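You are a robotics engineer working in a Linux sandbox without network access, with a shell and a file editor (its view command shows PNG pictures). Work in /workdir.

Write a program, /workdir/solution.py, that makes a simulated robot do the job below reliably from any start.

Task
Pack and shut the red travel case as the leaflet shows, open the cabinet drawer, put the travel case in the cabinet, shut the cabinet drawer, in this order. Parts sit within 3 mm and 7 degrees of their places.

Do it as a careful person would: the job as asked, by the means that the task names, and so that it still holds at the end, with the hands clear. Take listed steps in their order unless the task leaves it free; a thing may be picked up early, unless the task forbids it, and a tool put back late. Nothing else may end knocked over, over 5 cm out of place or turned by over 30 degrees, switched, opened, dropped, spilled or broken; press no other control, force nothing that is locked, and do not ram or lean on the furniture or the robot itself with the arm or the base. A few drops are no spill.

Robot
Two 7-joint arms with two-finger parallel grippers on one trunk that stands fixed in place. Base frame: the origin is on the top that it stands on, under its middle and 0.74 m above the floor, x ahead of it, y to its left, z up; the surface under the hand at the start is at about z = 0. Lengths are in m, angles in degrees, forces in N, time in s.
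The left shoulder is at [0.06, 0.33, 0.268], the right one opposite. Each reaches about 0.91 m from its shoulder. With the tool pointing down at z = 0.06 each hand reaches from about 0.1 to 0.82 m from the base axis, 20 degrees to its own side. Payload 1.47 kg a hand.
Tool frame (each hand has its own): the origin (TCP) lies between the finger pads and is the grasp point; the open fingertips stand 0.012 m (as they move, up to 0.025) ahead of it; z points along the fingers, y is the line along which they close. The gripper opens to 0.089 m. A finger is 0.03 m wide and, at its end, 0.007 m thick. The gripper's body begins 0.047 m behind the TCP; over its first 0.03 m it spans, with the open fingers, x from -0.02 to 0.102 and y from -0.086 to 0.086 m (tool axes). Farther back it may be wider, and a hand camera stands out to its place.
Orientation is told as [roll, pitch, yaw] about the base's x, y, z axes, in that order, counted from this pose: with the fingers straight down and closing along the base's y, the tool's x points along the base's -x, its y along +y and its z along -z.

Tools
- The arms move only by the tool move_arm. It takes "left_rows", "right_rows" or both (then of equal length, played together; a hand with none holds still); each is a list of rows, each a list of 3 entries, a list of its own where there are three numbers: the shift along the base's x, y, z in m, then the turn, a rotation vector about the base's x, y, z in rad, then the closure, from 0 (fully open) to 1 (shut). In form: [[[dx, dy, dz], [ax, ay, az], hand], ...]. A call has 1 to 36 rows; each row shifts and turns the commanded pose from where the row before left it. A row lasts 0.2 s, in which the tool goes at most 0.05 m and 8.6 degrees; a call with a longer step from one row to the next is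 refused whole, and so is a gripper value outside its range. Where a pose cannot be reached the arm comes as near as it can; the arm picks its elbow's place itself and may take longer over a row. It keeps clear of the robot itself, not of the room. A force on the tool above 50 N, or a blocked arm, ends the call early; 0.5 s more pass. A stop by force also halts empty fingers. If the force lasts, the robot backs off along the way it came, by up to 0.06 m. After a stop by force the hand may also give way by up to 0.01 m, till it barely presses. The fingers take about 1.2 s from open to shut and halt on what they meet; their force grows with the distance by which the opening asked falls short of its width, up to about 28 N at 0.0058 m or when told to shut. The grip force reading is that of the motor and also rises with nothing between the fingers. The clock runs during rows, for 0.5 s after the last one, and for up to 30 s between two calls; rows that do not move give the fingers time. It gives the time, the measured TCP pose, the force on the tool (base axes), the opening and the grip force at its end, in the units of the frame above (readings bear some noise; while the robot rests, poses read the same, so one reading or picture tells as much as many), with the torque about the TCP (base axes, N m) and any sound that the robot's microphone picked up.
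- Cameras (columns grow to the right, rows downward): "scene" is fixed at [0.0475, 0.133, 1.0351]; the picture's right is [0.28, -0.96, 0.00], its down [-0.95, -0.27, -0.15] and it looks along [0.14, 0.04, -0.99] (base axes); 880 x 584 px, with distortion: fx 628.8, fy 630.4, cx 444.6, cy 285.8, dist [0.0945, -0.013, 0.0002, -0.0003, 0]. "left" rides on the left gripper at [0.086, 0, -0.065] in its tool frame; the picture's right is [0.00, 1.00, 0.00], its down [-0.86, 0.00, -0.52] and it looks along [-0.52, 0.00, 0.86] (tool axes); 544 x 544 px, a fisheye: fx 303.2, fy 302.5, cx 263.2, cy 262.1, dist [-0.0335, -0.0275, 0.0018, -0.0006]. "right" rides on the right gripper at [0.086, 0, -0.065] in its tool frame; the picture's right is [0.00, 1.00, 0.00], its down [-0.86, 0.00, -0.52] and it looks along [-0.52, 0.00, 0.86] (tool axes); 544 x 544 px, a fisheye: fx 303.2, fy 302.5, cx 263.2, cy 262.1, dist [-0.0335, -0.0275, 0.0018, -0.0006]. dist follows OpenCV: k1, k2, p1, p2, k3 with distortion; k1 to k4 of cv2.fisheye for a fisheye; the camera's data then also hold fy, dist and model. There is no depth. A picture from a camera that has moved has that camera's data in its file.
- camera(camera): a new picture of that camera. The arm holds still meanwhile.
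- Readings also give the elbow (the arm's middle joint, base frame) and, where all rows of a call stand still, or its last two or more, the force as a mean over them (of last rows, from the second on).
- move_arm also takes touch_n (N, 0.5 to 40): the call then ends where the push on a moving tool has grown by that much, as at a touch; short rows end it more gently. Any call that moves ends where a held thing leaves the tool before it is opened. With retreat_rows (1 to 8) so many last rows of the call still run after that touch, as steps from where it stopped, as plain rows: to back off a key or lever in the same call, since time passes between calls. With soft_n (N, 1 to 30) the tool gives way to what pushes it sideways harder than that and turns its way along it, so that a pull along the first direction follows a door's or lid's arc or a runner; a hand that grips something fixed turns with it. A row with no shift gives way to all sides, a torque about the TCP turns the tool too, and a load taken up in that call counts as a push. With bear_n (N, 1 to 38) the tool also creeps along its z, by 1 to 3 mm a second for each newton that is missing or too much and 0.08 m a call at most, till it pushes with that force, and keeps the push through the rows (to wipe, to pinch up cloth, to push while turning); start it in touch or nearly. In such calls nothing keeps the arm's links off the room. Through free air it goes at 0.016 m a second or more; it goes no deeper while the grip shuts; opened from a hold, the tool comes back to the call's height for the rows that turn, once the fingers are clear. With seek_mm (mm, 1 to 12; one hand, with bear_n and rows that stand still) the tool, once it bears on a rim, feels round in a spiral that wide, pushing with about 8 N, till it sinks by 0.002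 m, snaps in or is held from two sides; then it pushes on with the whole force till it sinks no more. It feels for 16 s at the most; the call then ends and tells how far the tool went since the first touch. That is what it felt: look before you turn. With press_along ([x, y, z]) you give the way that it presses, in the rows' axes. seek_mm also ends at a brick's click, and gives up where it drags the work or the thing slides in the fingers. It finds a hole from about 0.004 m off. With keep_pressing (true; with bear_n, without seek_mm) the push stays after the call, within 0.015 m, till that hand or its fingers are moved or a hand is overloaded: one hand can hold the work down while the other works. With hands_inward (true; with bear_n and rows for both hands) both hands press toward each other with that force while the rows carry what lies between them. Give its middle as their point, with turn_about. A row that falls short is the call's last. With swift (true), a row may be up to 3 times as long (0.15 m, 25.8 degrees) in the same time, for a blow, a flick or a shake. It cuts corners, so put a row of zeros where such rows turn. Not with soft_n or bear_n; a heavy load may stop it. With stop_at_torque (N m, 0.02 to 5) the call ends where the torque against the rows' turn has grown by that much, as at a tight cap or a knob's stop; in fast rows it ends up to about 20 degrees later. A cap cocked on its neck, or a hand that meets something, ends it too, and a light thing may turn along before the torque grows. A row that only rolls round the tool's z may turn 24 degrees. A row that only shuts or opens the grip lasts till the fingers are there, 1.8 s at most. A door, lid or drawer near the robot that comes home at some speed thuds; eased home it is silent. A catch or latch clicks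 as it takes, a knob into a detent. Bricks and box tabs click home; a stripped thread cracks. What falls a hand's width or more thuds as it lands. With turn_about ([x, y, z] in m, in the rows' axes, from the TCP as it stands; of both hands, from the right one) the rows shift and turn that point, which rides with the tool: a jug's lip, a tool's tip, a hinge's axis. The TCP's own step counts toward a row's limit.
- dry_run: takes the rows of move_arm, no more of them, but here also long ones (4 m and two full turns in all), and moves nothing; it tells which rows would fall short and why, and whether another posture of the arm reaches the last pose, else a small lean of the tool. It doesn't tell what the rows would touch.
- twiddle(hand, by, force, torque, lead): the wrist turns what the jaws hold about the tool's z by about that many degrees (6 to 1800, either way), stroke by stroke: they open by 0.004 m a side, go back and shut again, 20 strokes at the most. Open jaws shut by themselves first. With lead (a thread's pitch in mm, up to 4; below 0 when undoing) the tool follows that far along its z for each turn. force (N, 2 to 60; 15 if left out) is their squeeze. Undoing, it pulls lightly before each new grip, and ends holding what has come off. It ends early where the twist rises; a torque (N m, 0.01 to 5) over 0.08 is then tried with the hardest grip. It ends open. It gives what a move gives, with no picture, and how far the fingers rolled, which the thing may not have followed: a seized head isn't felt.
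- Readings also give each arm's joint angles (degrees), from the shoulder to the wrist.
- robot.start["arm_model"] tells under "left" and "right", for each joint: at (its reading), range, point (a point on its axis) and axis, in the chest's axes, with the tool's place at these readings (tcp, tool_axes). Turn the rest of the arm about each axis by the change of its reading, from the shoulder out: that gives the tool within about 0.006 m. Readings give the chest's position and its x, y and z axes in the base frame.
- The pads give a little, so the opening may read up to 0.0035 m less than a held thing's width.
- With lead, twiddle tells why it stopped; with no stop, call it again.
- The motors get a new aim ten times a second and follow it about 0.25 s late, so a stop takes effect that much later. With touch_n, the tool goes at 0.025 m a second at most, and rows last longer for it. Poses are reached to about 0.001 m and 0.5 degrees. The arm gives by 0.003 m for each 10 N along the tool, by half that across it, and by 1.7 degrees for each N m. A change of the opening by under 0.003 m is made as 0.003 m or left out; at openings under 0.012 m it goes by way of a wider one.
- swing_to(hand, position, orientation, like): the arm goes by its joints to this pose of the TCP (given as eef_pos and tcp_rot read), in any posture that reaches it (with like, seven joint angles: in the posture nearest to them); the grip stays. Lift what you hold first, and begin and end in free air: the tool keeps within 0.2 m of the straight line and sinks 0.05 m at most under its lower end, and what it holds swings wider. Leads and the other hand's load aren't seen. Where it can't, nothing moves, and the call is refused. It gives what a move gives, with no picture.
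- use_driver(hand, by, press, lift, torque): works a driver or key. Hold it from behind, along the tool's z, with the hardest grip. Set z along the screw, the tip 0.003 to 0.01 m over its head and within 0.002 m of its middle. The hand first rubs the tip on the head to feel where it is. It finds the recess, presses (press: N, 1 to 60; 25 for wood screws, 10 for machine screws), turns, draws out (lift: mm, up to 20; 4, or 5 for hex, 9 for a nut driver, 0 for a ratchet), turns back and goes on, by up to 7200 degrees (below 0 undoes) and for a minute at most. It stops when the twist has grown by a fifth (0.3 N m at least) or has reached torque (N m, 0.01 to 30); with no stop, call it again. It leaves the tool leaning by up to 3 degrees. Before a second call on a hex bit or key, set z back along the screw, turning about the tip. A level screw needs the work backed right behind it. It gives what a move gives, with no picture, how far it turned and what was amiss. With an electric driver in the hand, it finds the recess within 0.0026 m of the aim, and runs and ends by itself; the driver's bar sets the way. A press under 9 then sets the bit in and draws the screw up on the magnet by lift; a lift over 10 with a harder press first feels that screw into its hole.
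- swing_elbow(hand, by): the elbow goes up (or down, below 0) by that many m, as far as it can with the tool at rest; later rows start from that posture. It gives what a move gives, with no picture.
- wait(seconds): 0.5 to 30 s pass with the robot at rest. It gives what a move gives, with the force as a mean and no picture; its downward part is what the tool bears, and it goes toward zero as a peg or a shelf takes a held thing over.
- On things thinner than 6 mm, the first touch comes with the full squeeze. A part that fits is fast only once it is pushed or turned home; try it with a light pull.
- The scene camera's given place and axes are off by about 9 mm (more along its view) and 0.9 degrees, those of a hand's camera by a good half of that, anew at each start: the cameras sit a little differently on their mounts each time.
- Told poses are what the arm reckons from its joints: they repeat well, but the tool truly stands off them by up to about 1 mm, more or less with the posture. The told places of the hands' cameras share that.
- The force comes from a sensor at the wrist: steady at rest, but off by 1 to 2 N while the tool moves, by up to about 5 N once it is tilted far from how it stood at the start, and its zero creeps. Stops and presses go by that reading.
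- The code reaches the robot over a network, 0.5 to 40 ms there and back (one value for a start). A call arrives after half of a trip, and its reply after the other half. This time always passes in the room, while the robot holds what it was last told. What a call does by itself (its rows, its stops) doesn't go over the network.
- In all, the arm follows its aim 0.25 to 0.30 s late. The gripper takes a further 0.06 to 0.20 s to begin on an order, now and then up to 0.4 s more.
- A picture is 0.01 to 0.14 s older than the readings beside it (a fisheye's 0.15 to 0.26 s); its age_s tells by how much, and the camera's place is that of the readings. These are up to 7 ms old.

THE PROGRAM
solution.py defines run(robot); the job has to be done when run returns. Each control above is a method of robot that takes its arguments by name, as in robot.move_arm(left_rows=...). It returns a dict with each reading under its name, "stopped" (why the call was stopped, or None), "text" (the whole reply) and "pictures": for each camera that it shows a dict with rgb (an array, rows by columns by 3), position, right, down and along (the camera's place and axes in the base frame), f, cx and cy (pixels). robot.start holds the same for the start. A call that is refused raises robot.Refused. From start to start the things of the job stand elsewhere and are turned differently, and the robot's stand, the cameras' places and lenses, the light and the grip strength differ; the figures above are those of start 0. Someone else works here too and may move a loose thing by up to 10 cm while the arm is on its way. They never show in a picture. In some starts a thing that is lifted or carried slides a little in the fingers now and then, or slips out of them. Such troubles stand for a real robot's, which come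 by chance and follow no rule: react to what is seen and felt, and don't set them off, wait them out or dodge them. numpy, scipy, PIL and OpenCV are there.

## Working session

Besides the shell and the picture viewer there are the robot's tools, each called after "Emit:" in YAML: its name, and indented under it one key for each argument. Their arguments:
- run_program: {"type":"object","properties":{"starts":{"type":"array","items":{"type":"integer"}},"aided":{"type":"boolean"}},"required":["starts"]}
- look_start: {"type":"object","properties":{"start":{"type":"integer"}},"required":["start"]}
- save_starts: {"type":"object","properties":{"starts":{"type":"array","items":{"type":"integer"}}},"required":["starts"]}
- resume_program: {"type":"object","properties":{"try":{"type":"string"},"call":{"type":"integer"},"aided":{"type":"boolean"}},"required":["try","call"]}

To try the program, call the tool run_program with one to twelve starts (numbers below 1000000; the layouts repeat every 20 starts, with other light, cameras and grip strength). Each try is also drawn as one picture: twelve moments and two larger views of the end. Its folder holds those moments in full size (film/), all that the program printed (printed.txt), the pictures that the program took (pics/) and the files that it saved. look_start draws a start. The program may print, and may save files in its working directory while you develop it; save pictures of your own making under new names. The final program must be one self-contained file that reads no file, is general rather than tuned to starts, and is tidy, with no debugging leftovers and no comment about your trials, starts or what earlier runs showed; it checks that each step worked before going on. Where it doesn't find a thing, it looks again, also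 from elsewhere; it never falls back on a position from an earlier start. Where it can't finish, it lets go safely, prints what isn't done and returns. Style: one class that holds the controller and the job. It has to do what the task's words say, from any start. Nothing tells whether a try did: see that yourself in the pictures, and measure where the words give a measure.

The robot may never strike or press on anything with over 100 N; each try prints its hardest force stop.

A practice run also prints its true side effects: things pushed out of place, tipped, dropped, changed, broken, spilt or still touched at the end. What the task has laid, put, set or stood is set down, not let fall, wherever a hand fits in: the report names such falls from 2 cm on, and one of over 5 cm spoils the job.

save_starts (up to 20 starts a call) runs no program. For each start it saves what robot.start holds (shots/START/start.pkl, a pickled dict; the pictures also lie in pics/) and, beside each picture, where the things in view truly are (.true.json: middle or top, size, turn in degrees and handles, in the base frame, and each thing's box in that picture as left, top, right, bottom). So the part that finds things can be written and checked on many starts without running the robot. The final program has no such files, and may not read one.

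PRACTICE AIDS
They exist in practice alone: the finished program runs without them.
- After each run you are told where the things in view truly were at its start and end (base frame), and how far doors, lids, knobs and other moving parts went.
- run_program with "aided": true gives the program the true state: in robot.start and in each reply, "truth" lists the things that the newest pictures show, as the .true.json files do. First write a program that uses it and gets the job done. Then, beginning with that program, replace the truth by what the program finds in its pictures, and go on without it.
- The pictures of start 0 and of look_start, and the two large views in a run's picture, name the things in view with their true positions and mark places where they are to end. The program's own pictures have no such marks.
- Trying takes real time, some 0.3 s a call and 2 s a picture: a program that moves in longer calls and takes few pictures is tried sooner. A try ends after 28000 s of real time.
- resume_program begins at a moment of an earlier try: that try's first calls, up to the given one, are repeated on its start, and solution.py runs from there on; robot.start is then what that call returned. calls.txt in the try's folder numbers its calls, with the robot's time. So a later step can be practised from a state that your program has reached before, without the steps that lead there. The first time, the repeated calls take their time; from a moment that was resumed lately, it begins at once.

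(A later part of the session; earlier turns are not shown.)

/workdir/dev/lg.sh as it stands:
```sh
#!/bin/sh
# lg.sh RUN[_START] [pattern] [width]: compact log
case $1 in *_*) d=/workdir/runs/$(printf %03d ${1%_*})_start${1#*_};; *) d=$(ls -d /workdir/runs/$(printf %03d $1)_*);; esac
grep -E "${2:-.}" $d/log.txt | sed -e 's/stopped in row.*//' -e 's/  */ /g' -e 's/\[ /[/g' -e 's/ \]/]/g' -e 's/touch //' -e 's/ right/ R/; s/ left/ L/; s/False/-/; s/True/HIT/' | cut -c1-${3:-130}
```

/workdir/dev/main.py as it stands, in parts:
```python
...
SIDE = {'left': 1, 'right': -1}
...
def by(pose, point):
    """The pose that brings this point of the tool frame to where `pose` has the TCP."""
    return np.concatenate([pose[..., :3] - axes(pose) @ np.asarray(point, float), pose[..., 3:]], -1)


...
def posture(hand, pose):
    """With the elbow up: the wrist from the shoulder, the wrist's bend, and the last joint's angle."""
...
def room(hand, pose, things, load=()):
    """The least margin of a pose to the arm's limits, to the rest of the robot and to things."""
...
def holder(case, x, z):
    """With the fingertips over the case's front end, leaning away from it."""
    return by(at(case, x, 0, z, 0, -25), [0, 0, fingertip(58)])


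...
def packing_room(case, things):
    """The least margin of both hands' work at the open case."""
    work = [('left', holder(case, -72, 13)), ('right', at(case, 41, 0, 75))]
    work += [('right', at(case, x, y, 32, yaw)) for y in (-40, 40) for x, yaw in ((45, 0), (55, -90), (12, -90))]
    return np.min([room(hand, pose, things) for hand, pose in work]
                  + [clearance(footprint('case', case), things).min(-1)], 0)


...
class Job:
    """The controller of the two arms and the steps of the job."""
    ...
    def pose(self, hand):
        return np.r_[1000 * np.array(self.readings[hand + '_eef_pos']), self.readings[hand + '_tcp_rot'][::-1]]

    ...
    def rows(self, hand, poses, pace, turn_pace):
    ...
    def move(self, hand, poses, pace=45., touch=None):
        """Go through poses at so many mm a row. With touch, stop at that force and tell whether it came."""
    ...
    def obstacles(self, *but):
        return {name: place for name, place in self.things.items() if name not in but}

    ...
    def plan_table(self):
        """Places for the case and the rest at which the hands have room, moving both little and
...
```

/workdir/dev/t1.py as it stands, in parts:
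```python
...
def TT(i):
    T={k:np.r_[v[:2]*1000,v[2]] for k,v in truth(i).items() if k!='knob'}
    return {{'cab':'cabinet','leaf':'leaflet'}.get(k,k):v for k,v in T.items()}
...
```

Emit:
run_program:
  starts: [204]
  aided: true

```text
start 204: the program ran to its end; ended at 334 s after 222 calls; force stops 0; side effects: none; picture: runs/101_start204/film.png
truly, at the start (base frame, m): travel case middle [0.203, 0.089, 0.007], turned -26.0 degrees; knurled cuticle pusher middle [0.253, -0.087, 0.02], turned -111.0 degrees; brass ear pick middle [0.343, -0.121, 0.02], turned -111.0 degrees; pocket nail file middle [0.283, -0.098, 0.02], turned -111.0 degrees; fingernail clipper middle [0.223, -0.076, 0.021], turned -111.0 degrees; slant tweezers middle [0.373, -0.132, 0.021], turned -111.0 degrees; toenail clipper middle [0.313, -0.11, 0.022], turned -111.0 degrees; cabinet drawer middle [0.438, 0.335, 0.034], slid to 0.0 (shut 0.0, open 0.135); manicure leaflet middle [0.553, -0.102, 0.133], turned -82.0 degrees; one drawer cabinet middle [0.463, 0.321, 0.046], turned -120.0 degrees; tool rest middle [0.298, -0.104, 0.009], turned -111.0 degrees; travel case lid middle [0.229, 0.141, 0.004], turned to 180.0 degrees (shut 0.0, open 180.0); pocket nail file elastic middle [0.202, 0.136, 0.009], slid to -0.0 (shut 0.0, open 0.004)
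truly, at the end (base frame, m): travel case middle [0.241, 0.077, 0.007], turned -89.0 degrees; knurled cuticle pusher middle [0.316, 0.099, 0.009], turned -88.0 degrees; brass ear pick middle [0.299, 0.099, 0.009], turned -90.0 degrees; pocket nail file middle [0.285, -0.098, 0.02], turned -111.0 degrees; fingernail clipper middle [0.225, -0.076, 0.021], turned -111.0 degrees; slant tweezers middle [0.374, -0.132, 0.021], turned -111.0 degrees; toenail clipper middle [0.314, -0.11, 0.022], turned -111.0 degrees; cabinet drawer middle [0.438, 0.335, 0.034], slid to 0.0 (shut 0.0, open 0.135); knurled cuticle pusher elastic middle [0.315, 0.1, 0.009], slid to 0.0003 (shut 0.0, open 0.004); travel case lid middle [0.298, 0.078, 0.004], turned to 180.0 degrees (shut 0.0, open 180.0); brass ear pick elastic middle [0.298, 0.1, 0.009], slid to 0.0003 (shut 0.0, open 0.004); pocket nail file elastic middle [0.282, 0.099, 0.009], slid to -0.0 (shut 0.0, open 0.004); fingernail clipper elastic middle [0.257, 0.099, 0.007], slid to -0.0 (shut 0.0, open 0.004); slant tweezers elastic middle [0.241, 0.099, 0.007], slid to -0.0 (shut 0.0, open 0.004); toenail clipper elastic middle [0.225, 0.098, 0.008], slid to -0.0 (shut 0.0, open 0.004); tool rest middle [0.299, -0.104, 0.009], turned -111.0 degrees
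truly, parts that move: cabinet drawer slides from 0 (shut) to 135 (open) mm: 0 at the start, 0 to 0 on the way, 0 at the end; travel case lid turns from 0 (shut) to 180 (open) degrees: 180 at the start, 180 to 181 on the way, 180 at the end; pocket nail file elastic slides from 0 (shut) to 4 (open) mm: -0 at the start, -0 to -0 on the way, -0 at the end; toenail clipper elastic slides from 0 (shut) to 4 (open) mm: -0 at the start, -0 to -0 on the way, -0 at the end; slant tweezers elastic slides from 0 (shut) to 4 (open) mm: -0 at the start, -0 to -0 on the way, -0 at the end; fingernail clipper elastic slides from 0 (shut) to 4 (open) mm: -0 at the start, -0 to -0 on the way, -0 at the end; knurled cuticle pusher elastic slides from 0 (shut) to 4 (open) mm: -0 at the start, -0 to 0.3 on the way, 0.3 at the end; brass ear pick elastic slides from 0 (shut) to 4 (open) mm: -0 at the start, -0 to 0.3 on the way, 0.3 at the end
Done.
```

```bash
cd /workdir && sed -n 60,141p runs/100_start204/calls.txt | awk '{printf "%s %s %s; ", $1,$2,$4}' ; echo; ls runs/100_start204/pics | tr '\n' ' '; dev/lg.sh 101_204 . 170 | sed -n 1,200p | grep -v match | grep -v ' fit ' | head -90
```

```text
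60 96.6 move_arm; 61 96.8 dry_run; 62 98.3 move_arm; 63 99.5 wait; 64 99.5 camera; 65 100.1 dry_run; 66 101.2 move_arm; 67 102.4 wait; 68 102.4 camera; 69 104.1 move_arm; 70 104.3 dry_run; 71 105.9 move_arm; 72 107.2 move_arm; 73 109.1 move_arm; 74 110.4 move_arm; 75 112.0 move_arm; 76 112.2 dry_run; 77 120.0 move_arm; 78 121.3 move_arm; 79 122.1 move_arm; 80 123.6 swing_to; 81 123.9 dry_run; 82 131.6 move_arm; 83 133.9 move_arm; 84 134.7 move_arm; 85 135.8 wait; 86 135.8 camera; 87 136.5 dry_run; 88 141.0 move_arm; 89 141.8 move_arm; 90 142.9 wait; 91 142.9 camera; 92 143.5 dry_run; 93 145.0 move_arm; 94 146.2 wait; 95 146.2 camera; 96 146.8 dry_run; 97 150.5 move_arm; 98 151.6 wait; 99 151.7 camera; 100 152.3 dry_run; 101 155.7 move_arm; 102 156.8 wait; 103 156.8 camera; 104 157.4 dry_run; 105 159.2 move_arm; 106 159.9 move_arm; 107 161.0 wait; 108 161.1 camera; 109 162.4 move_arm; 110 164.1 swing_to; 111 164.3 dry_run; 112 167.0 move_arm; 113 168.2 wait; 114 168.2 camera; 115 169.2 dry_run; 116 173.7 move_arm; 117 174.5 move_arm; 118 176.3 swing_to; 119 176.5 dry_run; 120 184.3 move_arm; 121 185.2 move_arm; 122 186.3 wait; 123 186.3 camera; 124 188.0 move_arm; 125 188.9 move_arm; 126 190.9 move_arm; 127 192.1 move_arm; 128 193.4 move_arm; 129 194.8 move_arm; 130 194.9 dry_run; 131 196.9 move_arm; 132 198.0 wait; 133 198.0 camera; 134 201.9 move_arm; 135 203.1 wait; 136 203.1 camera; 137 204.1 move_arm; 138 205.8 move_arm; 139 209.0 move_arm; 140 210.1 move_arm; 141 211.7 move_arm; 
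000_left.json 000_left.png 000_right.json 000_right.png 000_scene.json 000_scene.png 005_right.json 005_right.png 010_left.json 010_left.png 019_right.json 019_right.png 024_right.json 024_right.png 028_right.json 028_right.png 033_right.json 033_right.png 038_right.json 038_right.png 045_right.json 045_right.png 050_right.json 050_right.png 055_right.json 055_right.png 061_right.json 061_right.png 080_right.json 080_right.png 084_right.json 084_right.png 106_left.json 106_left.png 112_left.json 112_left.png 116_left.json 116_left.png 121_left.json 121_left.png 125_left.json 125_left.png 131_left.json 131_left.png 138_left.json 138_left.png 148_right.json 148_right.png 159_right.json 159_right.png 162_right.json 162_right.png 172_right.json 172_right.png 194_right.json 194_right.png 216_right.json 216_right.png 236_right.json 236_right.png 257_right.json 257_right.png 276_right.json 276_right.png 297_right.json 297_right.png 315_right.json 315_right.png == 0 find the things call 0 t=0 real 0
 swing R [25 6 13 89 -1 83 -140] [41 -48 0 142 -10 74 43] 
 pic 1 R [299.7 -169.9 330.5 179.9 15.2 0.1] j [41 -48 0 142 -10 74 43] t=6
 swing L [-59 -29 27 124 13 82 142] [22 -58 1 147 -5 77 23] 
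 pic 2 L [299.8 249.7 330. -179.9 15. -0.1] j [22 -58 1 147 -5 77 23] t=15
== 1 calibrate the R hand's camera call 8 t=15 real 16
 pic 3 R [184.7 59.5 111.3 -120.2 17.6 0.1] j [60 -8 12 154 -7 17 20] t=33
 pic 4 R [185. 173.6 102.6 170.4 5.8 0.1] j [74 18 4 115 -9 46 94] t=40
 pic 5 R [186.2 50.6 102.4 -169.6 5.9 -0.2] j [68 -2 5 144 -8 36 69] t=43
 pic 6 R [197.4 54. 160.6 -109.8 17.9 0.1] j [78 -17 -8 152 -5 26 4] t=48
 pic 7 R [245. 32.9 91.7 -29.3 17.8 0.1] j [100 4 -44 138 30 43 -118] t=54
 pic 8 R [299.7 129.5 92.1 -29.8 17.8 0.1] j [93 26 -40 113 43 56 -122] t=58
 pic 9 R [226.3 72.9 88. -79.8 0.1 0.1] j [132 15 -65 134 21 41 -48] t=62
 solve [214.2 114.8 -26.1] [-4.55, -1.1, 4.88, -0.28, 0.04, -0.04] 0.28
== 2 make room to work call 39 t=62 real 44
 swing R [145 5 -78 132 8 46 -38] [77 1 -10 132 0 46 -33] 
 pic 10 R [287.4 -168. 151.4 -99.3 17.9 0.3] j [50 -48 -27 170 -9 43 -45] t=70
 plan_table (array([270., 80., -90.]), array([296.4, -103.4, -111.]))
 pic 11 R [245.9 61.1 81.5 -59.5 18.2 0.3] j [95 4 -34 142 38 29 -92] t=79
 R - [218.5 112.3 33.6 -25.8 -0.2 0.1] off [-0.5 -0.1 -0.4] F [0.2 -0.4 0.2] gap 25.8 
 closed R [218.6 112.4 34.1 -25.8 -0.2 0.1] gap 6.8 grip 27.7 F [0.1 -0.7 1.4] j [102 22 -31 128 20 34 -98]
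 R HIT [270. 74.8 34.2 -89.6 0. 0.2] off [0. -0.2 2.2] F [0.3 -0.3 0.6] gap 6.8 
 swing R [113 13 -51 129 14 42 -38] [80 8 -17 130 3 41 -30] 
 MOVED caset [38 -11 0] -63
 pic 12 R [270.7 17.8 81.1 -89.5 18. 0.2] j [79 -2 -20 152 30 16 -60] t=101
== 3 feel the height of the case call 66 t=101 real 71
 pic 13 R [268.7 16. 81.4 -89.5 18. 0.2] j [79 -3 -20 153 30 16 -60] t=104
 closed R [268.7 16. 81.4 -89.5 18. 0.2] gap 0.0 grip 22.8 F [-0.6 -0.7 -0.9] j [79 -3 -20 153 30 16 -60]
 R - [239.5 42.7 33.3 -89.6 0. -0.1] off [-0. 0.3 -0.1] F [0.4 -0.5 0.3] gap 0.0 
 R HIT [239.2 42.5 29.4 -89.6 0. -0.1] off [-0.3 0.1 5.] F [0.2 -0.9 0.6] gap 0.0 
 level 0.03076923076923066
== 4 calibrate the L hand's camera call 77 t=113 real 78
 swing L [0 -24 -56 132 -22 63 18] [-42 -13 -18 133 -5 59 4] 
 pic 14 L [209. 96.9 111.7 162. 17.8 0.1] j [35 -45 40 174 25 33 31] t=137
 pic 15 L [345.8 89.8 92.1 49. 17.8 -0.2] j [57 -2 -25 145 24 42 -117] t=143
 pic 16 L [262.8 161. 91.5 49. 17.8 -0.1] j [49 -26 -23 166 11 42 -110] t=146
 pic 17 L [245.9 101.5 170.9 129. 5.8 -0.1] j [30 -39 20 160 16 52 -13] t=152
 pic 18 L [194.7 124. 91.4 -170.9 17.7 0.] j [42 -41 36 175 9 37 73] t=157
 pic 19 L [236.8 1. 91.6 -151.2 17.7 0.] j [4 -6 65 145 -18 41 112] t=161
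 swing L [10 -15 58 144 -6 46 102] [64 -7 5 143 -22 49 114] 
 pic 20 L [227.3 94.4 87.8 159.2 -0.1 0.1] j [72 -22 -19 163 -11 38 42] t=168
 solve [268.1 76.4 -89.6] [1.65, -3.41, -13.46, -0.39, 0.12, -0.09] 0.21
== 5 pack the cuticle pusher call 113 t=168 real 111
 pic 21 R [240.8 -114.4 89.7 -110.9 -0.1 -0.1] j [66 -24 -18 164 -12 39 -10] t=184
 TRUE cuticle pusher [253. -87. 20.] -111.0 tilt 0
 R - [242. -113. 46.6 -110.9 -0.1 -0.1] off [0.6 -0.2 -0.6] F [0.2 -0.3 0.5] gap 20.1 
 R HIT [241.8 -112.9 43.1 -110.9 -0.1 -0.1] off [0.4 -0.1 4.9] F [0.1 -0.4 0.8] gap 20.1 
 closed R [240.2 -114. 43.1 -110.8 0.1 0.1] gap 6.1 grip 26.4 F [-0.7 -0.2 3.2] j [67 -13 -20 166 -10 25 -11]
 MOVED pushk [-14 126 21] 22
 pic 22 R [239.4 8.2 63.7 -89.6 0.1 0.3] j [77 1 -15 146 0 31 -28] t=196
 tip_in_hand cuticle pusher [71.6 -2. 25.5]
 R - [309.9 21.6 44.9 -92.9 -6.8 0.1] off [0.1 -0.1 0.1] F [0.1 0.4 0.5] gap 6.1 
 MOVED pushk [72 11 -22] -3
 pic 23 R [309.7 21.6 45.1 -92.9 -6.8 0.1] j [72 15 -16 131 1 39 -31] t=201
 R - [309.9 22.2 39.7 -92.9 -6.8 0.1] off [0.1 0.5 -0.1] F [0.6 -0.4 0.6] gap 6.1 
 R - [308.8 41.7 35.4 -93.9 -2. 0.2] off [0.9 0.7 1.] F [0.1 0.2 0.2] gap 6.1 
 MOVED pushk [0 22 -10] -2
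 pic 24 R [306.7 20.6 72.1 -94.1 17.9 0.1] j [67 2 -12 148 35 16 -63] t=212
 true lie [5.3 42.6 -5.]
 lie_of cuticle pusher [5.3 43. -5.]
 closed R [296.3 36.2 48.1 -179.3 -0.1 0.1] gap 0.0 grip 22.7 F [-0.1 -0.4 0.4] j [79 12 -21 135 8 32 50]
 swing L [19 -44 -67 130 -42 75 34] [-28 -15 -31 133 -9 59 7] 
 L HIT [266.4 157.1 32.3 -89.1 -25. -0.2] off [0.6 -0.3 7.2] F [0.2 -0.3 0.5] gap 58.1 
 pic 25 R [296.3 36.2 48.2 -179.3 -0.1 0.1] j [79 12 -21 135 8 32 50] t=234
 R HIT [297.7 34.9 32.9 -179.3 -0.1 0.1] off [0.1 -0.3 0.5] F [0.1 0. 0.9] gap 0.0 
 R - [304.9 66.9 33.8 -179.4 0. 0.2] off [1.4 -0.6 0.5] F [0. -2.2 4.4] gap 0.0 
 MOVED pushk [4 27 0] 6
 pic 26 R [251.3 81.1 71.2 -179.2 18.1 0.1] j [96 10 -26 136 -25 29 91] t=255
 true lie [-20.7 46.1 1.]
 lie_of cuticle pusher [-20.8 46.5 1.5]
== 6 pack the ear pick call 170 t=255 real 168
 pic 27 R [328.1 -155.6 89.6 -110.8 0. 0.2] j [84 -23 -54 156 -30 41 -13] t=262
 TRUE ear pick [344. -121. 20.] -111.0 tilt 0
 R - [333.3 -146.6 47.4 -109.9 -0.1 0.2] off [-0.1 0.2 0.2] F [-0.5 0. 0.7] gap 18.6 
 R HIT [333.5 -146.8 43.1 -109.9 -0.1 0.1] off [0.1 -0. 4.9] F [-0.1 0. 1.] gap 18.6 
 closed R [330.5 -155.8 41.9 -109.8 0.1 0.1] gap 5.3 grip 26.6 F [0. 0. 0.6] j [93 -10 -65 158 -20 26 -22]
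 MOVED pickb [-105 167 23] 22
 pic 28 R [239.5 8.3 64.1 -89.2 0.1 -0.1] j [111 2 -48 146 3 32 -31] t=275
 tip_in_hand ear pick [75.7 -2. 24.]
 R - [297.7 18.7 43.5 -89.1 -6.8 0.] off [-0.8 1.4 -0.3] F [0.2 0.1 0.7] gap 4.9 
 MOVED pickb [58 8 -25] 0
 pic 29 R [297.7 18.6 43.6 -89.1 -6.7 0.] j [105 19 -47 133 17 40 -45] t=280
 R - [298.9 17. 39.1 -89.1 -7.2 0.2] off [0.4 -0.3 0.3] F [0.3 0. 0.9] gap 4.9 
 R - [299.7 39.1 34.2 -89.1 -2.8 0.] off [1.5 0.1 0.5] F [0. -0.1 0.8] gap 4.9 
 swing R [108 10 -51 131 9 45 -40] [63 6 -6 131 0 44 -32] 
 MOVED pickb [2 22 -9] 0
 pic 30 R [296.4 19.7 72.7 -89.1 17.9 0.] j [62 1 -6 148 36 17 -68] t=295
 true lie [2. 28.7 0.]
 lie_of ear pick [1.6 29.6 0.]
 closed R [293.6 26.3 47.7 0.7 0.1 -0.1] gap 0.0 grip 23.3 F [0.2 0.1 0.4] j [58 10 -1 137 0 31 -124]
```

View /workdir/runs/100_start204/film.png

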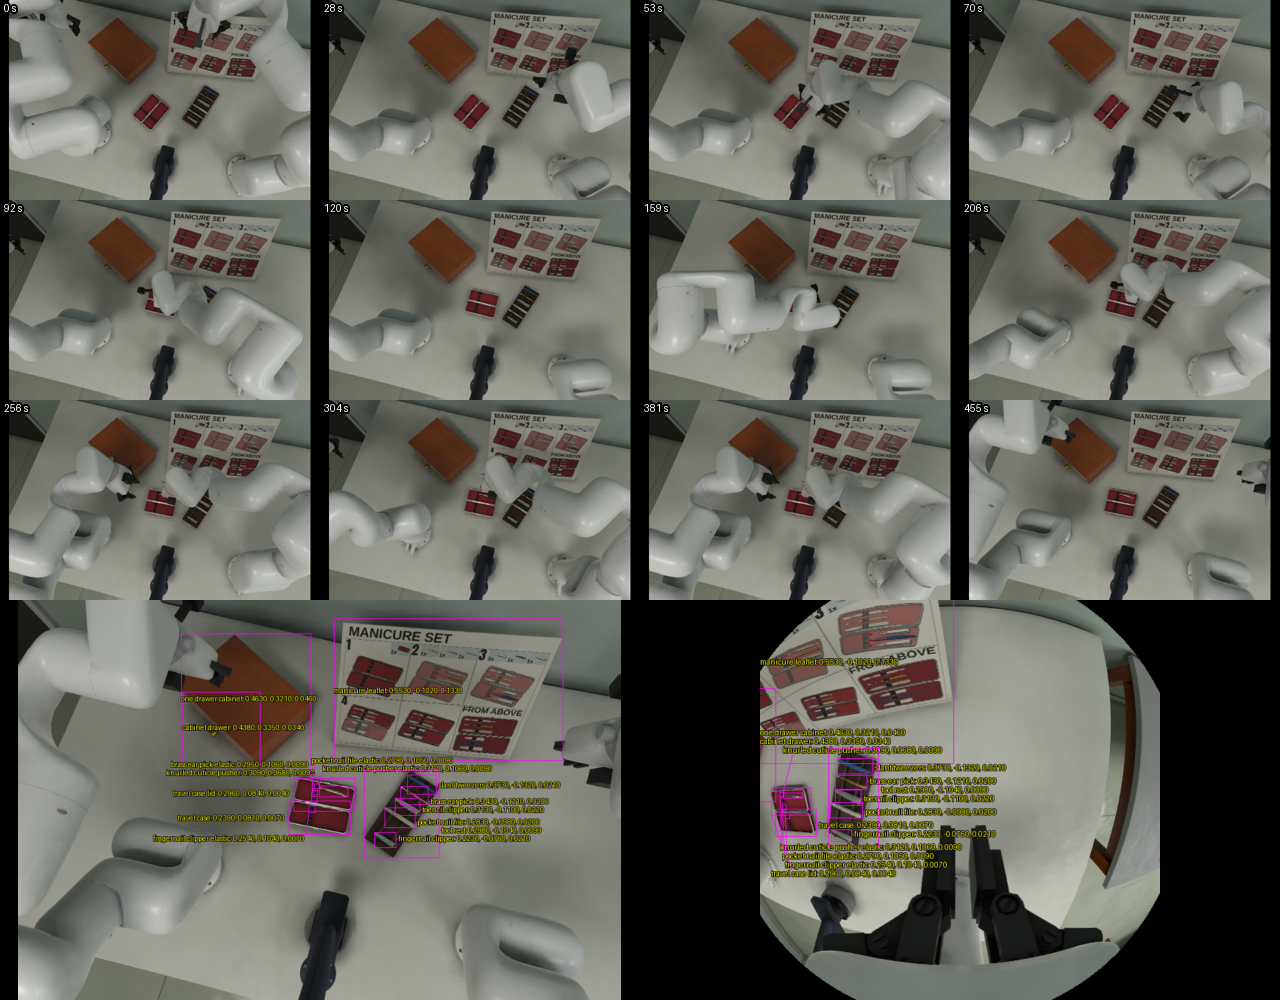

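```bash
cd /workdir && cat > /tmp/probe.py <<'E'
def run(robot):
    j = Job(robot); j.opening['left'] = 58; j.opening['right'] = 0
    np.set_printoptions(precision=1, suppress=True, linewidth=200)
    r = robot.start
    for h in SIDE: print(h, j.pose(h), r[h + '_joint angles'], r[h + '_elbow'])
    over = by(j.aim['left'], [0, 0, -45])
    print(robot.dry_run(left_rows=j.rows('left', [over], 15, 8))['text'])
    try: j.move('left', over, 15)
    except Setback as e: print(e)
    print(j.readings['text'])
E
cat dev/main.py /tmp/probe.py > solution.py
```

```text
(no output)
```

Emit:
resume_program:
  try: "100_start204"
  call: 154

```text
start 204: the program ran to its end; ended at 231 s after 2 calls; force stops 0; side effects: none; picture: runs/102_start204/film.png
truly, at the start (base frame, m): travel case middle [0.203, 0.089, 0.007], turned -26.0 degrees; knurled cuticle pusher middle [0.253, -0.087, 0.02], turned -111.0 degrees; brass ear pick middle [0.343, -0.121, 0.02], turned -111.0 degrees; pocket nail file middle [0.283, -0.098, 0.02], turned -111.0 degrees; fingernail clipper middle [0.223, -0.076, 0.021], turned -111.0 degrees; slant tweezers middle [0.373, -0.132, 0.021], turned -111.0 degrees; toenail clipper middle [0.313, -0.11, 0.022], turned -111.0 degrees; cabinet drawer middle [0.438, 0.335, 0.034], slid to 0.0 (shut 0.0, open 0.135); manicure leaflet middle [0.553, -0.102, 0.133], turned -82.0 degrees; one drawer cabinet middle [0.463, 0.321, 0.046], turned -120.0 degrees; tool rest middle [0.298, -0.104, 0.009], turned -111.0 degrees; travel case lid middle [0.229, 0.141, 0.004], turned to 180.0 degrees (shut 0.0, open 180.0); pocket nail file elastic middle [0.202, 0.136, 0.009], slid to -0.0 (shut 0.0, open 0.004)
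truly, at the end (base frame, m): travel case middle [0.239, 0.081, 0.007], turned -88.0 degrees; knurled cuticle pusher middle [0.309, 0.068, 0.009], turned -95.0 degrees; brass ear pick middle [0.343, -0.121, 0.02], turned -111.0 degrees; pocket nail file middle [0.283, -0.098, 0.02], turned -111.0 degrees; fingernail clipper middle [0.223, -0.076, 0.021], turned -111.0 degrees; slant tweezers middle [0.373, -0.132, 0.021], turned -111.0 degrees; toenail clipper middle [0.313, -0.11, 0.022], turned -111.0 degrees; cabinet drawer middle [0.438, 0.335, 0.034], slid to 0.0 (shut 0.0, open 0.135); travel case lid middle [0.296, 0.084, 0.004], turned to 180.0 degrees (shut 0.0, open 180.0); brass ear pick elastic middle [0.295, 0.106, 0.009], slid to -0.0 (shut 0.0, open 0.004); pocket nail file elastic middle [0.279, 0.105, 0.009], slid to -0.0 (shut 0.0, open 0.004); knurled cuticle pusher elastic middle [0.312, 0.106, 0.009], slid to -0.0 (shut 0.0, open 0.004); fingernail clipper elastic middle [0.254, 0.104, 0.007], slid to -0.0 (shut 0.0, open 0.004); slant tweezers elastic middle [0.238, 0.103, 0.007], slid to -0.0 (shut 0.0, open 0.004); toenail clipper elastic middle [0.222, 0.103, 0.008], slid to -0.0 (shut 0.0, open 0.004); tool rest middle [0.298, -0.104, 0.009], turned -111.0 degrees
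truly, parts that move: cabinet drawer slides from 0 (shut) to 135 (open) mm: 0 at the start, 0 to 0 on the way, 0 at the end; travel case lid turns from 0 (shut) to 180 (open) degrees: 180 at the start, 180 to 181 on the way, 180 at the end; pocket nail file elastic slides from 0 (shut) to 4 (open) mm: -0 at the start, -0 to -0 on the way, -0 at the end; toenail clipper elastic slides from 0 (shut) to 4 (open) mm: -0 at the start, -0 to -0 on the way, -0 at the end; slant tweezers elastic slides from 0 (shut) to 4 (open) mm: -0 at the start, -0 to -0 on the way, -0 at the end; fingernail clipper elastic slides from 0 (shut) to 4 (open) mm: -0 at the start, -0 to -0 on the way, -0 at the end; knurled cuticle pusher elastic slides from 0 (shut) to 4 (open) mm: -0 at the start, -0 to -0 on the way, -0 at the end; brass ear pick elastic slides from 0 (shut) to 4 (open) mm: -0 at the start, -0 to -0 on the way, -0 at the end
left [262.1 180.9  82.6 -87.4 -24.8  -0.2] [2.9, -39.4, 26.1, 177.0, 60.7, 45.0, 70.9] [-0.0911, 0.3141, 0.5239]
right [ 294.9   31.3   48.1 -177.8   -0.2   -0.4] [28.0, 12.7, 28.1, 137.0, -10.5, 32.0, 62.3] [0.145, -0.257, 0.544]
left hand would fall short: row 1, 2, 3 (row 1: the arm would meet the robot's body; short by 0.015 m and 0.0 degrees; another posture of the arm reaches the last pose)
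the left arm stopped: out of reach
time: 230.9
left_eef_pos: [0.2621, 0.181, 0.0827]
left_tcp_rot: [-0.2, -24.8, -87.4]
left_ft_force: [0.4, -0.2, 0.2]
left_wrist_torque: [0.01, 0.06, -0.03]
left_finger_gap: 0.0581
left_grasp_force: 0.1
left_joint angles: [2.9, -39.5, 26.1, 177.0, 60.7, 45.0, 70.9]
left_elbow: [-0.0911, 0.3141, 0.5239]
left hand out of reach, approached as far as the arm can: row 1 (row 1: the arm would meet the robot's body; short by 0.015 m and 0.0 degrees)
right_eef_pos: [0.295, 0.0312, 0.0482]
right_tcp_rot: [-0.4, -0.2, -177.9]
right_ft_force: [-0.2, 0.2, 0.3]
right_wrist_torque: [-0.01, -0.03, -0.01]
right_finger_gap: 0.0
right_grasp_force: 22.7
right_joint angles: [28.0, 12.7, 28.1, 137.0, -10.5, 32.0, 62.3]
right_elbow: [0.145, -0.257, 0.544]
left joints allow a turn about the tool's z of: [0.0, 0.0]
chest position: [0.0, -0.0, 0.268]
chest axes: [[1.0, 0.0, 0.0], [0.0, 1.0, 0.0], [0.0, 0.0, 1.0]]
```

```bash
cd /workdir && cat dev/t1.py; cat dev/t3.py; cat dev/fk.py; cat dev/lay.py | head -40; grep -h "L HIT\|touch left True" runs/09[0-9]_*/log.txt | awk '{print}' | head -3
```

```text
import sys,time; sys.path.insert(0,'dev')
exec(''.join(open('dev/%s.py'%n).read() for n in ('a_head','b_geo','c_vis','d_plan','e_job')))
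from vis import load,mont
from lay import truth
np.set_printoptions(precision=2,suppress=True,linewidth=200)
def TT(i):
    T={k:np.r_[v[:2]*1000,v[2]] for k,v in truth(i).items() if k!='knob'}
    return {{'cab':'cabinet','leaf':'leaflet'}.get(k,k):v for k,v in T.items()}
def V(f,mount=np.zeros(6),h='right'):
    d=load('runs/%s.pkl'%f); s=d['state']
    return make_view(d['pic'],np.r_[1000*np.array(s[h+'_eef_pos']),s[h+'_tcp_rot'][::-1]],1000*s[h+'_finger_gap'],np.array(mount,float))
def draw(v,name,place,base=0,im=None,S=1):
    if im is None: im=cv2.resize(v['rgb']*(.6+.4*v['seen'][...,None]),None,fx=S,fy=S,interpolation=cv2.INTER_CUBIC).clip(0,255).astype(np.uint8)
    for c,z,polys,w,rim in PATTERNS[name][1]:
        for p in polys:
            q=np.vstack([np.linspace(a,b,6) for a,b in zip(p,np.roll(p,-1,0))])
            cv2.polylines(im,[np.int32(16*((project(v,at(place,q[:,0],q[:,1],base+z)[:,:3])+.5)*S-.5))],True,(0,255,0),1,cv2.LINE_AA,4)
    return im
exec(open('dev/t1.py').read())
np.set_printoptions(precision=0)
for i in range(20):
    j=Job.__new__(Job); j.things=TT(i); j.things['drawer']=j.things['cabinet']
    t=time.time(); c,r=j.plan_table(); f=j.obstacles('case','rest'); f2={**f,'rest':r}
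    print(i,'case',c,'pack %.0f'%packing_room(c,f2),'lid',np.array([lid_room(h,s,c,f2) for h in SIDE for s in (1,-1)]),'rest',r,'d',r-j.things['rest'],'pick %.0f'%picking_room(r,f),'%.1fs'%(time.time()-t))
exec(open('/workdir/dev/t1.py').read())
P=np.array([[0,0,0],[0,0,0],[0,0,0],[52.5,0,293],[-25,0,635.6],[-25,0,635.6],[-101,0,732.5]]); A=np.array([[0,0,1],[0,1,0],[0,0,1],[0,1,0],[0,0,1],[0,1,0],[0,0,1]],float)
def fk(q,hand='right'):
    q=np.array(q,float)*([1]*7 if hand=='right' else [-1,1,-1,1,-1,1,-1]); R=np.eye(3); t=np.zeros(3); pts=[]
    for p,a,x in zip(P,A,q):
        pts.append(R@p+t+SHOULDER[hand]); r=Rotation.from_rotvec(np.radians(x)*a).as_matrix(); t=t+R@(p-r@p); R=R@r
    return R@[-101,0,882.3]+t+SHOULDER[hand],R@np.diag([-1,-1,1]),pts
def ik(p,R,like,hand='right',w=1e-3):
    def f(q):
        a,b,_=fk(q,hand); return np.r_[a-p,200*Rotation.from_matrix(b@R.T).as_rotvec(),w*(q-like)]
    return least_squares(f,like).x
if __name__=='__main__':
  for q in ([108,5,-52,138,32,44,-119],[117,-13,-72,147,8,38,-102],[11,9,55,147,0,10,-27],[172,-24,-123,125,-3,42,-92],[-38,-10,115,146,16,12,5],[174,30,-142,171,59,31,-80],[99,21,-37,127,21,37,132],[32,12,41,136,-13,35,13]):
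    q=np.array(q,float); p,R,pts=fk(q); az=bearing('right',pts[4]); like=np.r_[az,0,0,q[3:]]
    g=ik(p,R,like); d=np.array([fk(q+s*(g-q))[0]-p for s in np.linspace(0,1,21)])
    print(q,p.round(),'->',g.round(),'wander',abs(d[:,:2]).max().round(),d[:,2].min().round(),d[:,2].max().round(),'elbow',pts[3].round(),fk(g)[2][3].round())
import json,pickle,numpy as np
def truth(i):
    T={}
    for c in ['scene','left','right']:
        for t in json.load(open(f'/workdir/shots/{i}/pics/000_{c}.true.json'))['things']: T[t['name']]=t
    R=lambda a: np.array([[np.cos(np.radians(a)),-np.sin(np.radians(a))],[np.sin(np.radians(a)),np.cos(np.radians(a))]])
    o={}
    c=T['travel case']; o['case']=np.r_[c['centre'][:2]+R(c['yaw'])@[0,.0293],c['yaw']]
    c=T['pocket nail file']; o['rest']=np.r_[c['centre'][:2]+R(c['yaw'])@[0,.016],c['yaw']]
    d=T['cabinet drawer']; ax=np.array(d['axis'][:2]); ax/=np.linalg.norm(ax)
    if 'one drawer cabinet' in T: c=T['one drawer cabinet']; o['cab']=np.r_[c['centre'][:2],c['yaw']]
    else: o['cab']=np.r_[np.array(d['handles'][0][:2])-ax*.111,np.degrees(np.arctan2(ax[1],ax[0]))%360-270]
    o['knob']=np.array(d['handles'][0])
    if 'manicure leaflet' in T: c=T['manicure leaflet']; o['leaf']=np.r_[c['centre'][:2],c['yaw']]
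    return o
if __name__=='__main__':
    import cv2,sys
    sys.path.insert(0,'dev'); from vis import mont
    ims=[]
    for i in range(20):
        o=truth(i); im=np.full((270,350,3),255,np.uint8); S=330
        px=lambda P: np.int32(np.c_[180-np.atleast_2d(P)[:,1]*S,250-np.atleast_2d(P)[:,0]*S])
        def box(p,x0,x1,y0,y1,col,f=True):
            a=np.radians(p[2]); R=np.array([[np.cos(a),-np.sin(a)],[np.sin(a),np.cos(a)]])
            q=px(np.array([[x0,y0],[x1,y0],[x1,y1],[x0,y1]])@R.T+p[:2])
            cv2.fillPoly(im,[q],col) if f else cv2.polylines(im,[q],True,col)
        for v in np.arange(-.5,.8,.1): cv2.line(im,tuple(px([v,-1])[0]),tuple(px([v,1])[0]),(225,225,225)); cv2.line(im,tuple(px([-1,v])[0]),tuple(px([1,v])[0]),(225,225,225))
        box(o['case'],-.07,.07,-.057,.057,(200,0,0)); box(o['case'],-.027,-.017,-.057,.057,(0,0,0))
        box(o['rest'],-.04,.04,-.1,.1,(90,50,30)); box(o['cab'],-.129,.129,-.0935,.0935,(220,120,30)); box(o['cab'],-.12,.12,-.0935-.135,0,(220,120,30),False)
        if 'leaf' in o: box(o['leaf'],-.21,.21,-.0965,.0965,(160,160,160))
        for c,r in (([0,0],.05),([.06,.33],.065),([.06,-.33],.065)): cv2.circle(im,tuple(px(c)[0]),int(r*S),(0,0,0))
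        cv2.putText(im,str(i),(3,20),0,.7,(0,0,0),2); cv2.rectangle(im,(0,0),(349,269),(0,0,0)); ims.append(im)
    mont(ims,5,'v/a.png')
    touch left True [190.3 211.1  59.2 -97.   25.2  -0.1] off [0.1 0.8 9.7] F [ 0.7  0.1 -0.7] gap 56.0  stopped in row 18 (left hand): the force on the tool changed
    touch left True [ 220.    14.7   32.6 -109.7  -24.9    0.1] off [ 0.7 -0.3  7.5] F [0.1 0.1 1.1] gap 58.1  stopped in row 10 (left hand): the force on the tool changed
    touch left True [ 218.3   13.5   32.1 -115.1  -25.1    0. ] off [0.8 0.1 7. ] F [-0.1  0.4  0.9] gap 58.1  stopped in row 11 (left hand): the force on the tool changed
```

```bash
cd /workdir && cat > dev/t27.py <<'E'
exec(open('dev/t1.py').read())
np.set_printoptions(precision=0)
for i in range(20):
    j=Job.__new__(Job); j.things=TT(i); j.things['drawer']=j.things['cabinet']; j.cramped=[]
    c,r=j.plan_table(); f=j.obstacles('case','rest')
    over=holder(c,-72,25); away=by(over,[0,0,45]); low=holder(c,-72,13)
    sp=lambda p: np.linalg.norm(posture('left',p)[0])
    print(i,'case',c,'pack %.0f'%packing_room(c,f),'room low/over/away',np.array([room('left',p,f) for p in (low,over,away)]),'span',np.array([sp(p) for p in (low,over,away)]),'rest',r,'d',r-j.things['rest'])
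c=np.array([268,82,-88.]); over=holder(c,-72,25); away=by(over,[0,0,45]); print(away, posture('left',away), room('left',away,{}))
E
python dev/t27.py
```

```text
0 case [ 270.   80. -120.] pack 38 room low/over/away [38. 38. 22.] span [251. 250. 257.] rest [ 246.  -95. -118.] d [ 60. -20.   0.]
1 case [ 370.  -20. -140.] pack 25 room low/over/away [25. 26. 39.] span [437. 437. 448.] rest [ 322. -247.  -39.] d [ 40. -20.  20.]
2 case [ 350.  -20. -140.] pack 23 room low/over/away [23. 29. 35.] span [420. 420. 430.] rest [ 352. -219.  -61.] d [40.  0. 20.]
3 case [ 350.   20. -140.] pack 29 room low/over/away [29. 34. 42.] span [403. 403. 414.] rest [ 355. -171. -121.] d [0. 0. 0.]
4 case [270.  80. -90.] pack 25 room low/over/away [25. 21. 12.] span [165. 161. 152.] rest [ 298. -104. -111.] d [0. 0. 0.]
5 case [ 370.  -40. -140.] pack 27 room low/over/away [27. 27. 17.] span [447. 447. 456.] rest [ 369. -208.  -91.] d [20.  0.  0.]
6 case [ 350. -140. -140.] pack 39 room low/over/away [57. 62. 70.] span [486. 485. 491.] rest [ 358. -297.  -81.] d [0. 0. 0.]
7 case [ 190.  -60. -110.] pack 23 room low/over/away [23. 25. 28.] span [239. 236. 221.] rest [ 301. -184.  -29.] d [140.   0.  60.]
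8 case [ 270.   40. -130.] pack 28 room low/over/away [28. 28. 14.] span [295. 294. 302.] rest [ 322. -155. -103.] d [ 40.  40. -20.]
9 case [ 310. -140. -120.] pack 31 room low/over/away [31. 37. 24.] span [397. 396. 392.] rest [207. -32. -50.] d [ 60. 160.  40.]
10 case [ 190.  -60. -110.] pack 23 room low/over/away [23. 25. 34.] span [239. 236. 221.] rest [ 396. -186.  -95.] d [0. 0. 0.]
11 case [ 330. -160. -120.] pack 26 room low/over/away [26. 32. 40.] span [424. 423. 420.] rest [ 329. -347.  -56.] d [ 100. -120.   40.]
12 case [ 350. -120. -140.] pack 27 room low/over/away [27. 32. 39.] span [473. 473. 480.] rest [ 356. -292.  -82.] d [0. 0. 0.]
13 case [ 350.  -20. -140.] pack 42 room low/over/away [42. 43. 41.] span [420. 420. 430.] rest [ 408. -215.  -95.] d [0. 0. 0.]
14 case [ 370.  -80. -140.] pack 42 room low/over/away [78. 78. 66.] span [467. 467. 475.] rest [ 438. -289. -126.] d [0. 0. 0.]
15 case [ 370.  -20. -140.] pack 19 room low/over/away [19. 23. 32.] span [437. 437. 448.] rest [ 312. -254.  -32.] d [120. -60.  40.]
16 case [ 370. -180. -120.] pack 22 room low/over/away [22. 28. 38.] span [465. 464. 462.] rest [ 304. -403.  -58.] d [  80. -180.    0.]
17 case [ 390. -220. -140.] pack 32 room low/over/away [32. 32. 23.] span [566. 566. 570.] rest [ 381. -383. -104.] d [  80. -140.   20.]
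18 case [ 250. -100. -140.] pack 23 room low/over/away [24. 24. 13.] span [387. 387. 391.] rest [ 326. -236.  -28.] d [160. -40.  60.]
19 case [ 230.   60. -110.] pack 27 room low/over/away [32. 33. 47.] span [192. 190. 190.] rest [ 261. -140. -126.] d [  0. 120. -40.]
[265. 182.  85. -88. -25.   0.] (array([125., -51.,  43.]), np.float64(38.695744339699054), np.float64(-86.1767667040987)) 1.8554719128395618
```

```bash
cd /workdir && cat runs/100_start211/printed.txt; ls runs/100_start211/pics | grep png | tr '\n' ' '; awk '{printf "%s %s %s; ", $1,$2,$4}' runs/100_start211/calls.txt | sed 's/move_arm/m/g; s/dry_run/d/g' | cut -c1-6500
```

```text
make room to work: the right arm stopped: stopped in row 9 (right hand): the held thing left the tool; the commanded pose is now the measured one
pack the nail file: the nail file is not in its lane
pack the nail file: the right arm stopped: stopped in row 2 (right hand): the held thing left the tool; the commanded pose is now the measured one
pack the nail file: the grip missed
pack the nail file: the grip missed
pack the nail file: the grip missed
pack the nail file: the grip missed
pack the nail file: the grip missed
pack the nail file: the grip missed
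Not done: pack the nail file, pack the fingernail clipper, pack the toenail clipper, pack the tweezers, check the packing, shut the case, clear the drawer's way, open the drawer, put the case in the drawer, shut the drawer, tidy up
000_left.png 000_right.png 000_scene.png 005_right.png 011_left.png 018_right.png 023_right.png 028_right.png 033_right.png 038_right.png 045_right.png 050_right.png 055_right.png 060_right.png 077_right.png 082_right.png 100_right.png 107_right.png 125_right.png 129_right.png 147_left.png 151_left.png 159_left.png 163_left.png 169_left.png 173_left.png 178_left.png 191_right.png 202_right.png 205_right.png 216_right.png 230_right.png 245_right.png 250_right.png 261_right.png 264_right.png 274_right.png 285_right.png 298_right.png 305_right.png 316_right.png 319_right.png 328_right.png 340_right.png 354_right.png 360_right.png 364_right.png 368_right.png 373_right.png 379_right.png 383_right.png 387_right.png 391_right.png 395_right.png 399_right.png 437_right.png 443_right.png 447_right.png 451_right.png 456_right.png 460_right.png 464_right.png 470_right.png 474_right.png 478_right.png 515_right.png 519_right.png 525_right.png 529_right.png 534_right.png 538_right.png 542_right.png 546_right.png 551_right.png 555_right.png 591_right.png 595_right.png 600_right.png 605_right.png 610_right.png 614_right.png 618_right.png 623_right.png 628_right.png 632_right.png 669_right.png 675_right.png 679_right.png 684_right.png 689_right.png 693_right.png 697_right.png 702_right.png 706_right.png 710_right.png 729_right.png 733_right.png 748_right.png 752_right.png 771_right.png 776_right.png 789_right.png 794_right.png 813_right.png 817_right.png 831_right.png 835_right.png 1 1.0 m; 2 5.3 swing_to; 3 6.4 wait; 4 6.4 camera; 5 11.1 m; 6 15.0 swing_to; 7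 16.1 wait; 8 16.1 camera; 9 20.6 d; 10 27.9 m; 11 28.2 d; 12 31.4 m; 13 32.5 wait; 14 32.5 camera; 15 33.2 d; 16 35.8 m; 17 36.9 wait; 18 36.9 camera; 19 37.5 d; 20 39.0 m; 21 40.2 wait; 22 40.2 camera; 23 40.9 d; 24 44.4 m; 25 45.5 wait; 26 45.5 camera; 27 46.2 d; 28 49.9 m; 29 51.0 wait; 30 51.0 camera; 31 52.5 m; 32 54.1 swing_to; 33 54.4 d; 34 56.3 m; 35 57.4 wait; 36 57.5 camera; 37 58.1 d; 38 60.6 m; 39 61.7 wait; 40 61.8 camera; 41 62.8 d; 42 65.9 m; 43 67.1 wait; 44 67.1 camera; 45 72.2 d; 46 73.4 m; 47 74.5 wait; 48 74.5 camera; 49 75.1 d; 50 82.8 m; 51 84.0 m; 52 85.4 m; 53 87.3 m; 54 89.3 m; 55 94.4 m; 56 95.6 m; 57 97.2 m; 58 97.4 d; 59 100.0 m; 60 101.1 wait; 61 101.1 camera; 62 101.8 d; 63 105.3 m; 64 106.4 wait; 65 106.4 camera; 66 107.1 d; 67 109.3 m; 68 110.1 m; 69 111.4 m; 70 113.2 m; 71 114.6 m; 72 115.8 m; 73 116.0 d; 74 118.2 m; 75 119.2 m; 76 121.1 m; 77 121.3 d; 78 124.1 m; 79 125.2 wait; 80 125.2 camera; 81 130.6 m; 82 132.0 swing_to; 83 132.2 d; 84 135.0 m; 85 136.1 wait; 86 136.1 camera; 87 136.7 d; 88 138.8 m; 89 140.0 m; 90 141.7 m; 91 143.1 m; 92 144.3 m; 93 144.4 d; 94 147.6 m; 95 149.6 m; 96 150.8 m; 97 152.3 m; 98 152.6 d; 99 154.3 m; 100 155.4 wait; 101 155.4 camera; 102 156.0 d; 103 157.2 m; 104 158.3 wait; 105 158.3 camera; 106 160.0 m; 107 160.1 d; 108 162.1 m; 109 163.5 m; 110 165.3 m; 111 166.7 m; 112 168.2 m; 113 168.4 d; 114 176.2 m; 115 177.0 m; 116 178.6 swing_to; 117 178.8 d; 118 184.6 m; 119 185.7 wait; 120 185.7 camera; 121 186.4 d; 122 190.0 m; 123 191.1 wait; 124 191.1 camera; 125 192.3 m; 126 193.6 swing_to; 127 193.8 d; 128 195.3 m; 129 196.1 m; 130 197.2 wait; 131 197.2 camera; 132 197.8 d; 133 201.4 m; 134 202.5 wait; 135 202.5 camera; 136 203.1 d; 137 206.9 m; 138 207.6 m; 139 208.7 wait; 140 208.8 camera; 141 209.3 d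; 142 210.9 m; 143 212.0 wait; 144 212.0 camera; 145 212.5 d; 146 215.1 m; 147 215.9 m; 148 217.0 wait; 149 217.0 camera; 150 218.5 m; 151 219.9 swing_to; 152 220.1 d; 153 226.9 m; 154 227.1 d; 155 234.9 m; 156 237.9 m; 157 238.7 m; 158 239.8 m; 159 240.9 wait; 160 240.9 camera; 161 242.9 m; 162 243.8 m; 163 245.5 m; 164 246.7 m; 165 248.1 m; 166 249.4 m; 167 249.6 d; 168 253.8 m; 169 254.9 wait; 170 254.9 camera; 171 258.9 m; 172 259.9 wait; 173 260.0 camera; 174 261.0 m; 175 262.7 m; 176 265.9 m; 177 266.9 m; 178 268.5 m; 179 268.6 d; 180 270.2 m; 181 271.0 m; 182 272.1 wait; 183 272.1 camera; 184 272.8 d; 185 276.1 m; 186 276.9 m; 187 278.1 m; 188 279.2 m; 189 279.4 d; 190 285.4 m; 191 286.9 m; 192 289.7 m; 193 290.5 m; 194 291.6 wait; 195 291.6 camera; 196 292.5 m; 197 293.3 m; 198 295.8 m; 199 300.1 m; 200 301.5 m; 201 303.3 m; 202 303.4 d; 203 309.2 m; 204 310.0 m; 205 310.1 d; 206 311.7 m; 207 312.5 m; 208 313.6 wait; 209 313.6 camera; 210 314.3 d; 211 320.4 m; 212 321.6 m; 213 322.7 wait; 214 322.7 camera; 215 324.4 m; 216 325.3 m; 217 327.3 m; 218 328.6 m; 219 330.0 m; 220 331.4 m; 221 331.5 d; 222 335.5 m; 223 336.6 wait; 224 336.6 camera; 225 340.0 m; 226 341.1 wait; 227 341.1 camera; 228 342.2 m; 229 344.2 m; 230 347.4 m; 231 348.5 m; 232 350.1 m; 233 350.4 d; 234 351.9 m; 235 353.1 wait; 236 353.1 camera; 237 353.6 d; 238 356.9 m; 239 357.9 m; 240 358.0 d; 241 363.9 m; 242 366.1 m; 243 368.9 m; 244 369.6 m; 245 370.8 wait; 246 370.8 camera; 247 371.7 m; 248 372.5 m; 249 374.7 m; 250 378.6 m; 251 380.0 m; 252 381.8 m; 253 381.9 d; 254 387.7 m; 255 387.8 d; 256 390.0 m; 257 391.1 wait; 258 391.1 camera; 259 392.6 m; 260 394.5 swing_to; 261 394.6 d; 262 396.6 m; 263 397.8 m; 264 398.9 wait; 265 398.9 camera; 266 400.4 m; 267 401.4 m; 268 403.3 m; 269 404.7 m; 270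 406.0 m; 271 407.4 m; 272 407.5 d; 273 411.7 m; 274 412.8 wait; 275 412.8 camera; 276 415.9 m; 277 417.0 wait; 278 417.0 camera; 279 418.0 m; 280 419.0 m; 281 422.1 m; 282 423.1 m; 283 424.7 m; 284 424.8 d; 285 426.5 m; 286 427.6 wait; 287 427.6 camera; 288 428.2 d; 289 431.6 m; 290 432.8 m; 291 432.9 d; 292 438.7 m; 293 439.5 m; 294 440.9 m; 295 443.6 m; 296 444.3 m; 297 445.4 wait; 298 445.5 camera; 299 446.4 m; 300 447.2 m; 301 449.8 m; 302 452.1 m; 303 453.5 m; 304 455.4 m; 305 455.6 d; 306 461.4 m; 307 462.1 m; 308 462.3 d; 309 464.5 m; 310 465.6 wait; 311 465.6 camera; 312 468.1 m; 313 468.3 d; 314 470.6 m; 315 471.4 m; 316 472.5 wait; 317 472.5 camera; 318 473.4 d; 319 476.0 m; 320 477.1 wait; 321 477.1 camera; 322 477.6 d; 323 480.2 m; 324 481.3 wait; 325 481.3 camera; 326 482.1 d; 327 484.2 m; 328 485.0 m; 329 486.1 wait; 330 486.1 camera; 331 487.7 m; 332 487.9 d; 333 489.3 m; 334 490.4 wait; 335 490.4 camera; 336 490.7 d; 337 492.3 m; 338 493.4 wait; 339 493.4 camera; 340 493.8 d; 341 495.3 m; 342 496.4 wait; 343 496.5 camera; 344 499.0 d; 345 500.9 m; 346 502.1 wait; 347 502.1 camera; 348 502.4 d; 349 503.7 m; 350 504.8 wait; 351 504.8 camera; 352 505.2 d; 353 506.6 m; 354 507.7 wait; 355 507.7 camera; 356 509.5 d; 357 513.1 m; 358 513.9 m; 359 515.2 m; 360 519.5 m; 361 520.9 m; 362 522.4 m; 363 522.6 d; 364 528.0 m; 365 529.2 m; 366 529.4 d; 367 535.1 m; 368 536.5 m; 369 538.8 m; 370 539.5 m; 371 540.3 m; 372 541.5 m; 373 543.8 m; 374 545.0 m; 375 547.3 m; 376 548.3 m; 377 549.0 m; 378 550.1 m; 379 551.5 m; 380 553.0 m; 381 553.2 d; 382 559.0 m; 383 559.8 m; 384 559.9 d; 385 567.7 m; 386 568.6 m; 387 569.4 m; 388 570.8 m; 389 571.9 wait; 390 571.9 camera; 391 573.2 m; 392 574.6 swing_to; 393 574.8 d; 394 577.0 m; 395 578.1 wait; 396 578.1 camera; 397 578.6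 d; 398 581.2 m; 399 582.3 wait; 400 582.3 camera; 401 583.0 d; 402 585.2 m; 403 586.3 wait; 404 586.3 camera; 405 587.8 m; 406 588.0 d; 407 589.3 m; 408 590.4 wait; 409 590.4 camera; 410 590.7 d; 411 592.3 m; 412 593.4 wait; 413 593.4 camera; 414 593.8 d; 415 595.4 m; 416 596.5 wait; 417 596.5 camera; 418 598.0 d; 419 600.0 m; 420 600.7 m; 421 601.8 wait; 422 601.9 camera; 423 602.2 d; 424 603.5 m; 425 604.6 wait; 426 604.7 camera; 427 605.0 d; 428 606.7 m; 429 607.8 wait; 430 607.8 camera; 431 609.3 d; 432 613.4 m; 433 614.6 m; 434 615.4 m; 435 619.7 m; 436 621.1 m; 437 622.6 m; 438 622.9 d; 439 628.2 m; 440 629.6 m; 441 629.8 d; 442 635.5 m; 443 636.3 m; 444 637.7 m; 445 640.1 m; 446 640.9 m; 447 641.6 m; 448 642.8 m; 449 645.1 m; 450 646.2 m; 451 648.4 m; 452 649.4 m; 453 650.2 m; 454 650.9 m; 455 652.3 m; 456 654.1 m; 457 654.2 d; 458 660.1 m; 459 660.4 d; 460 668.1 m; 461 669.3 m; 462 670.1 m; 463 671.2 m; 464 672.3 wait; 465 672.3 camera; 466 673.1 d; 467 675.6 m; 468 676.7 wait; 469 676.8 camera
```

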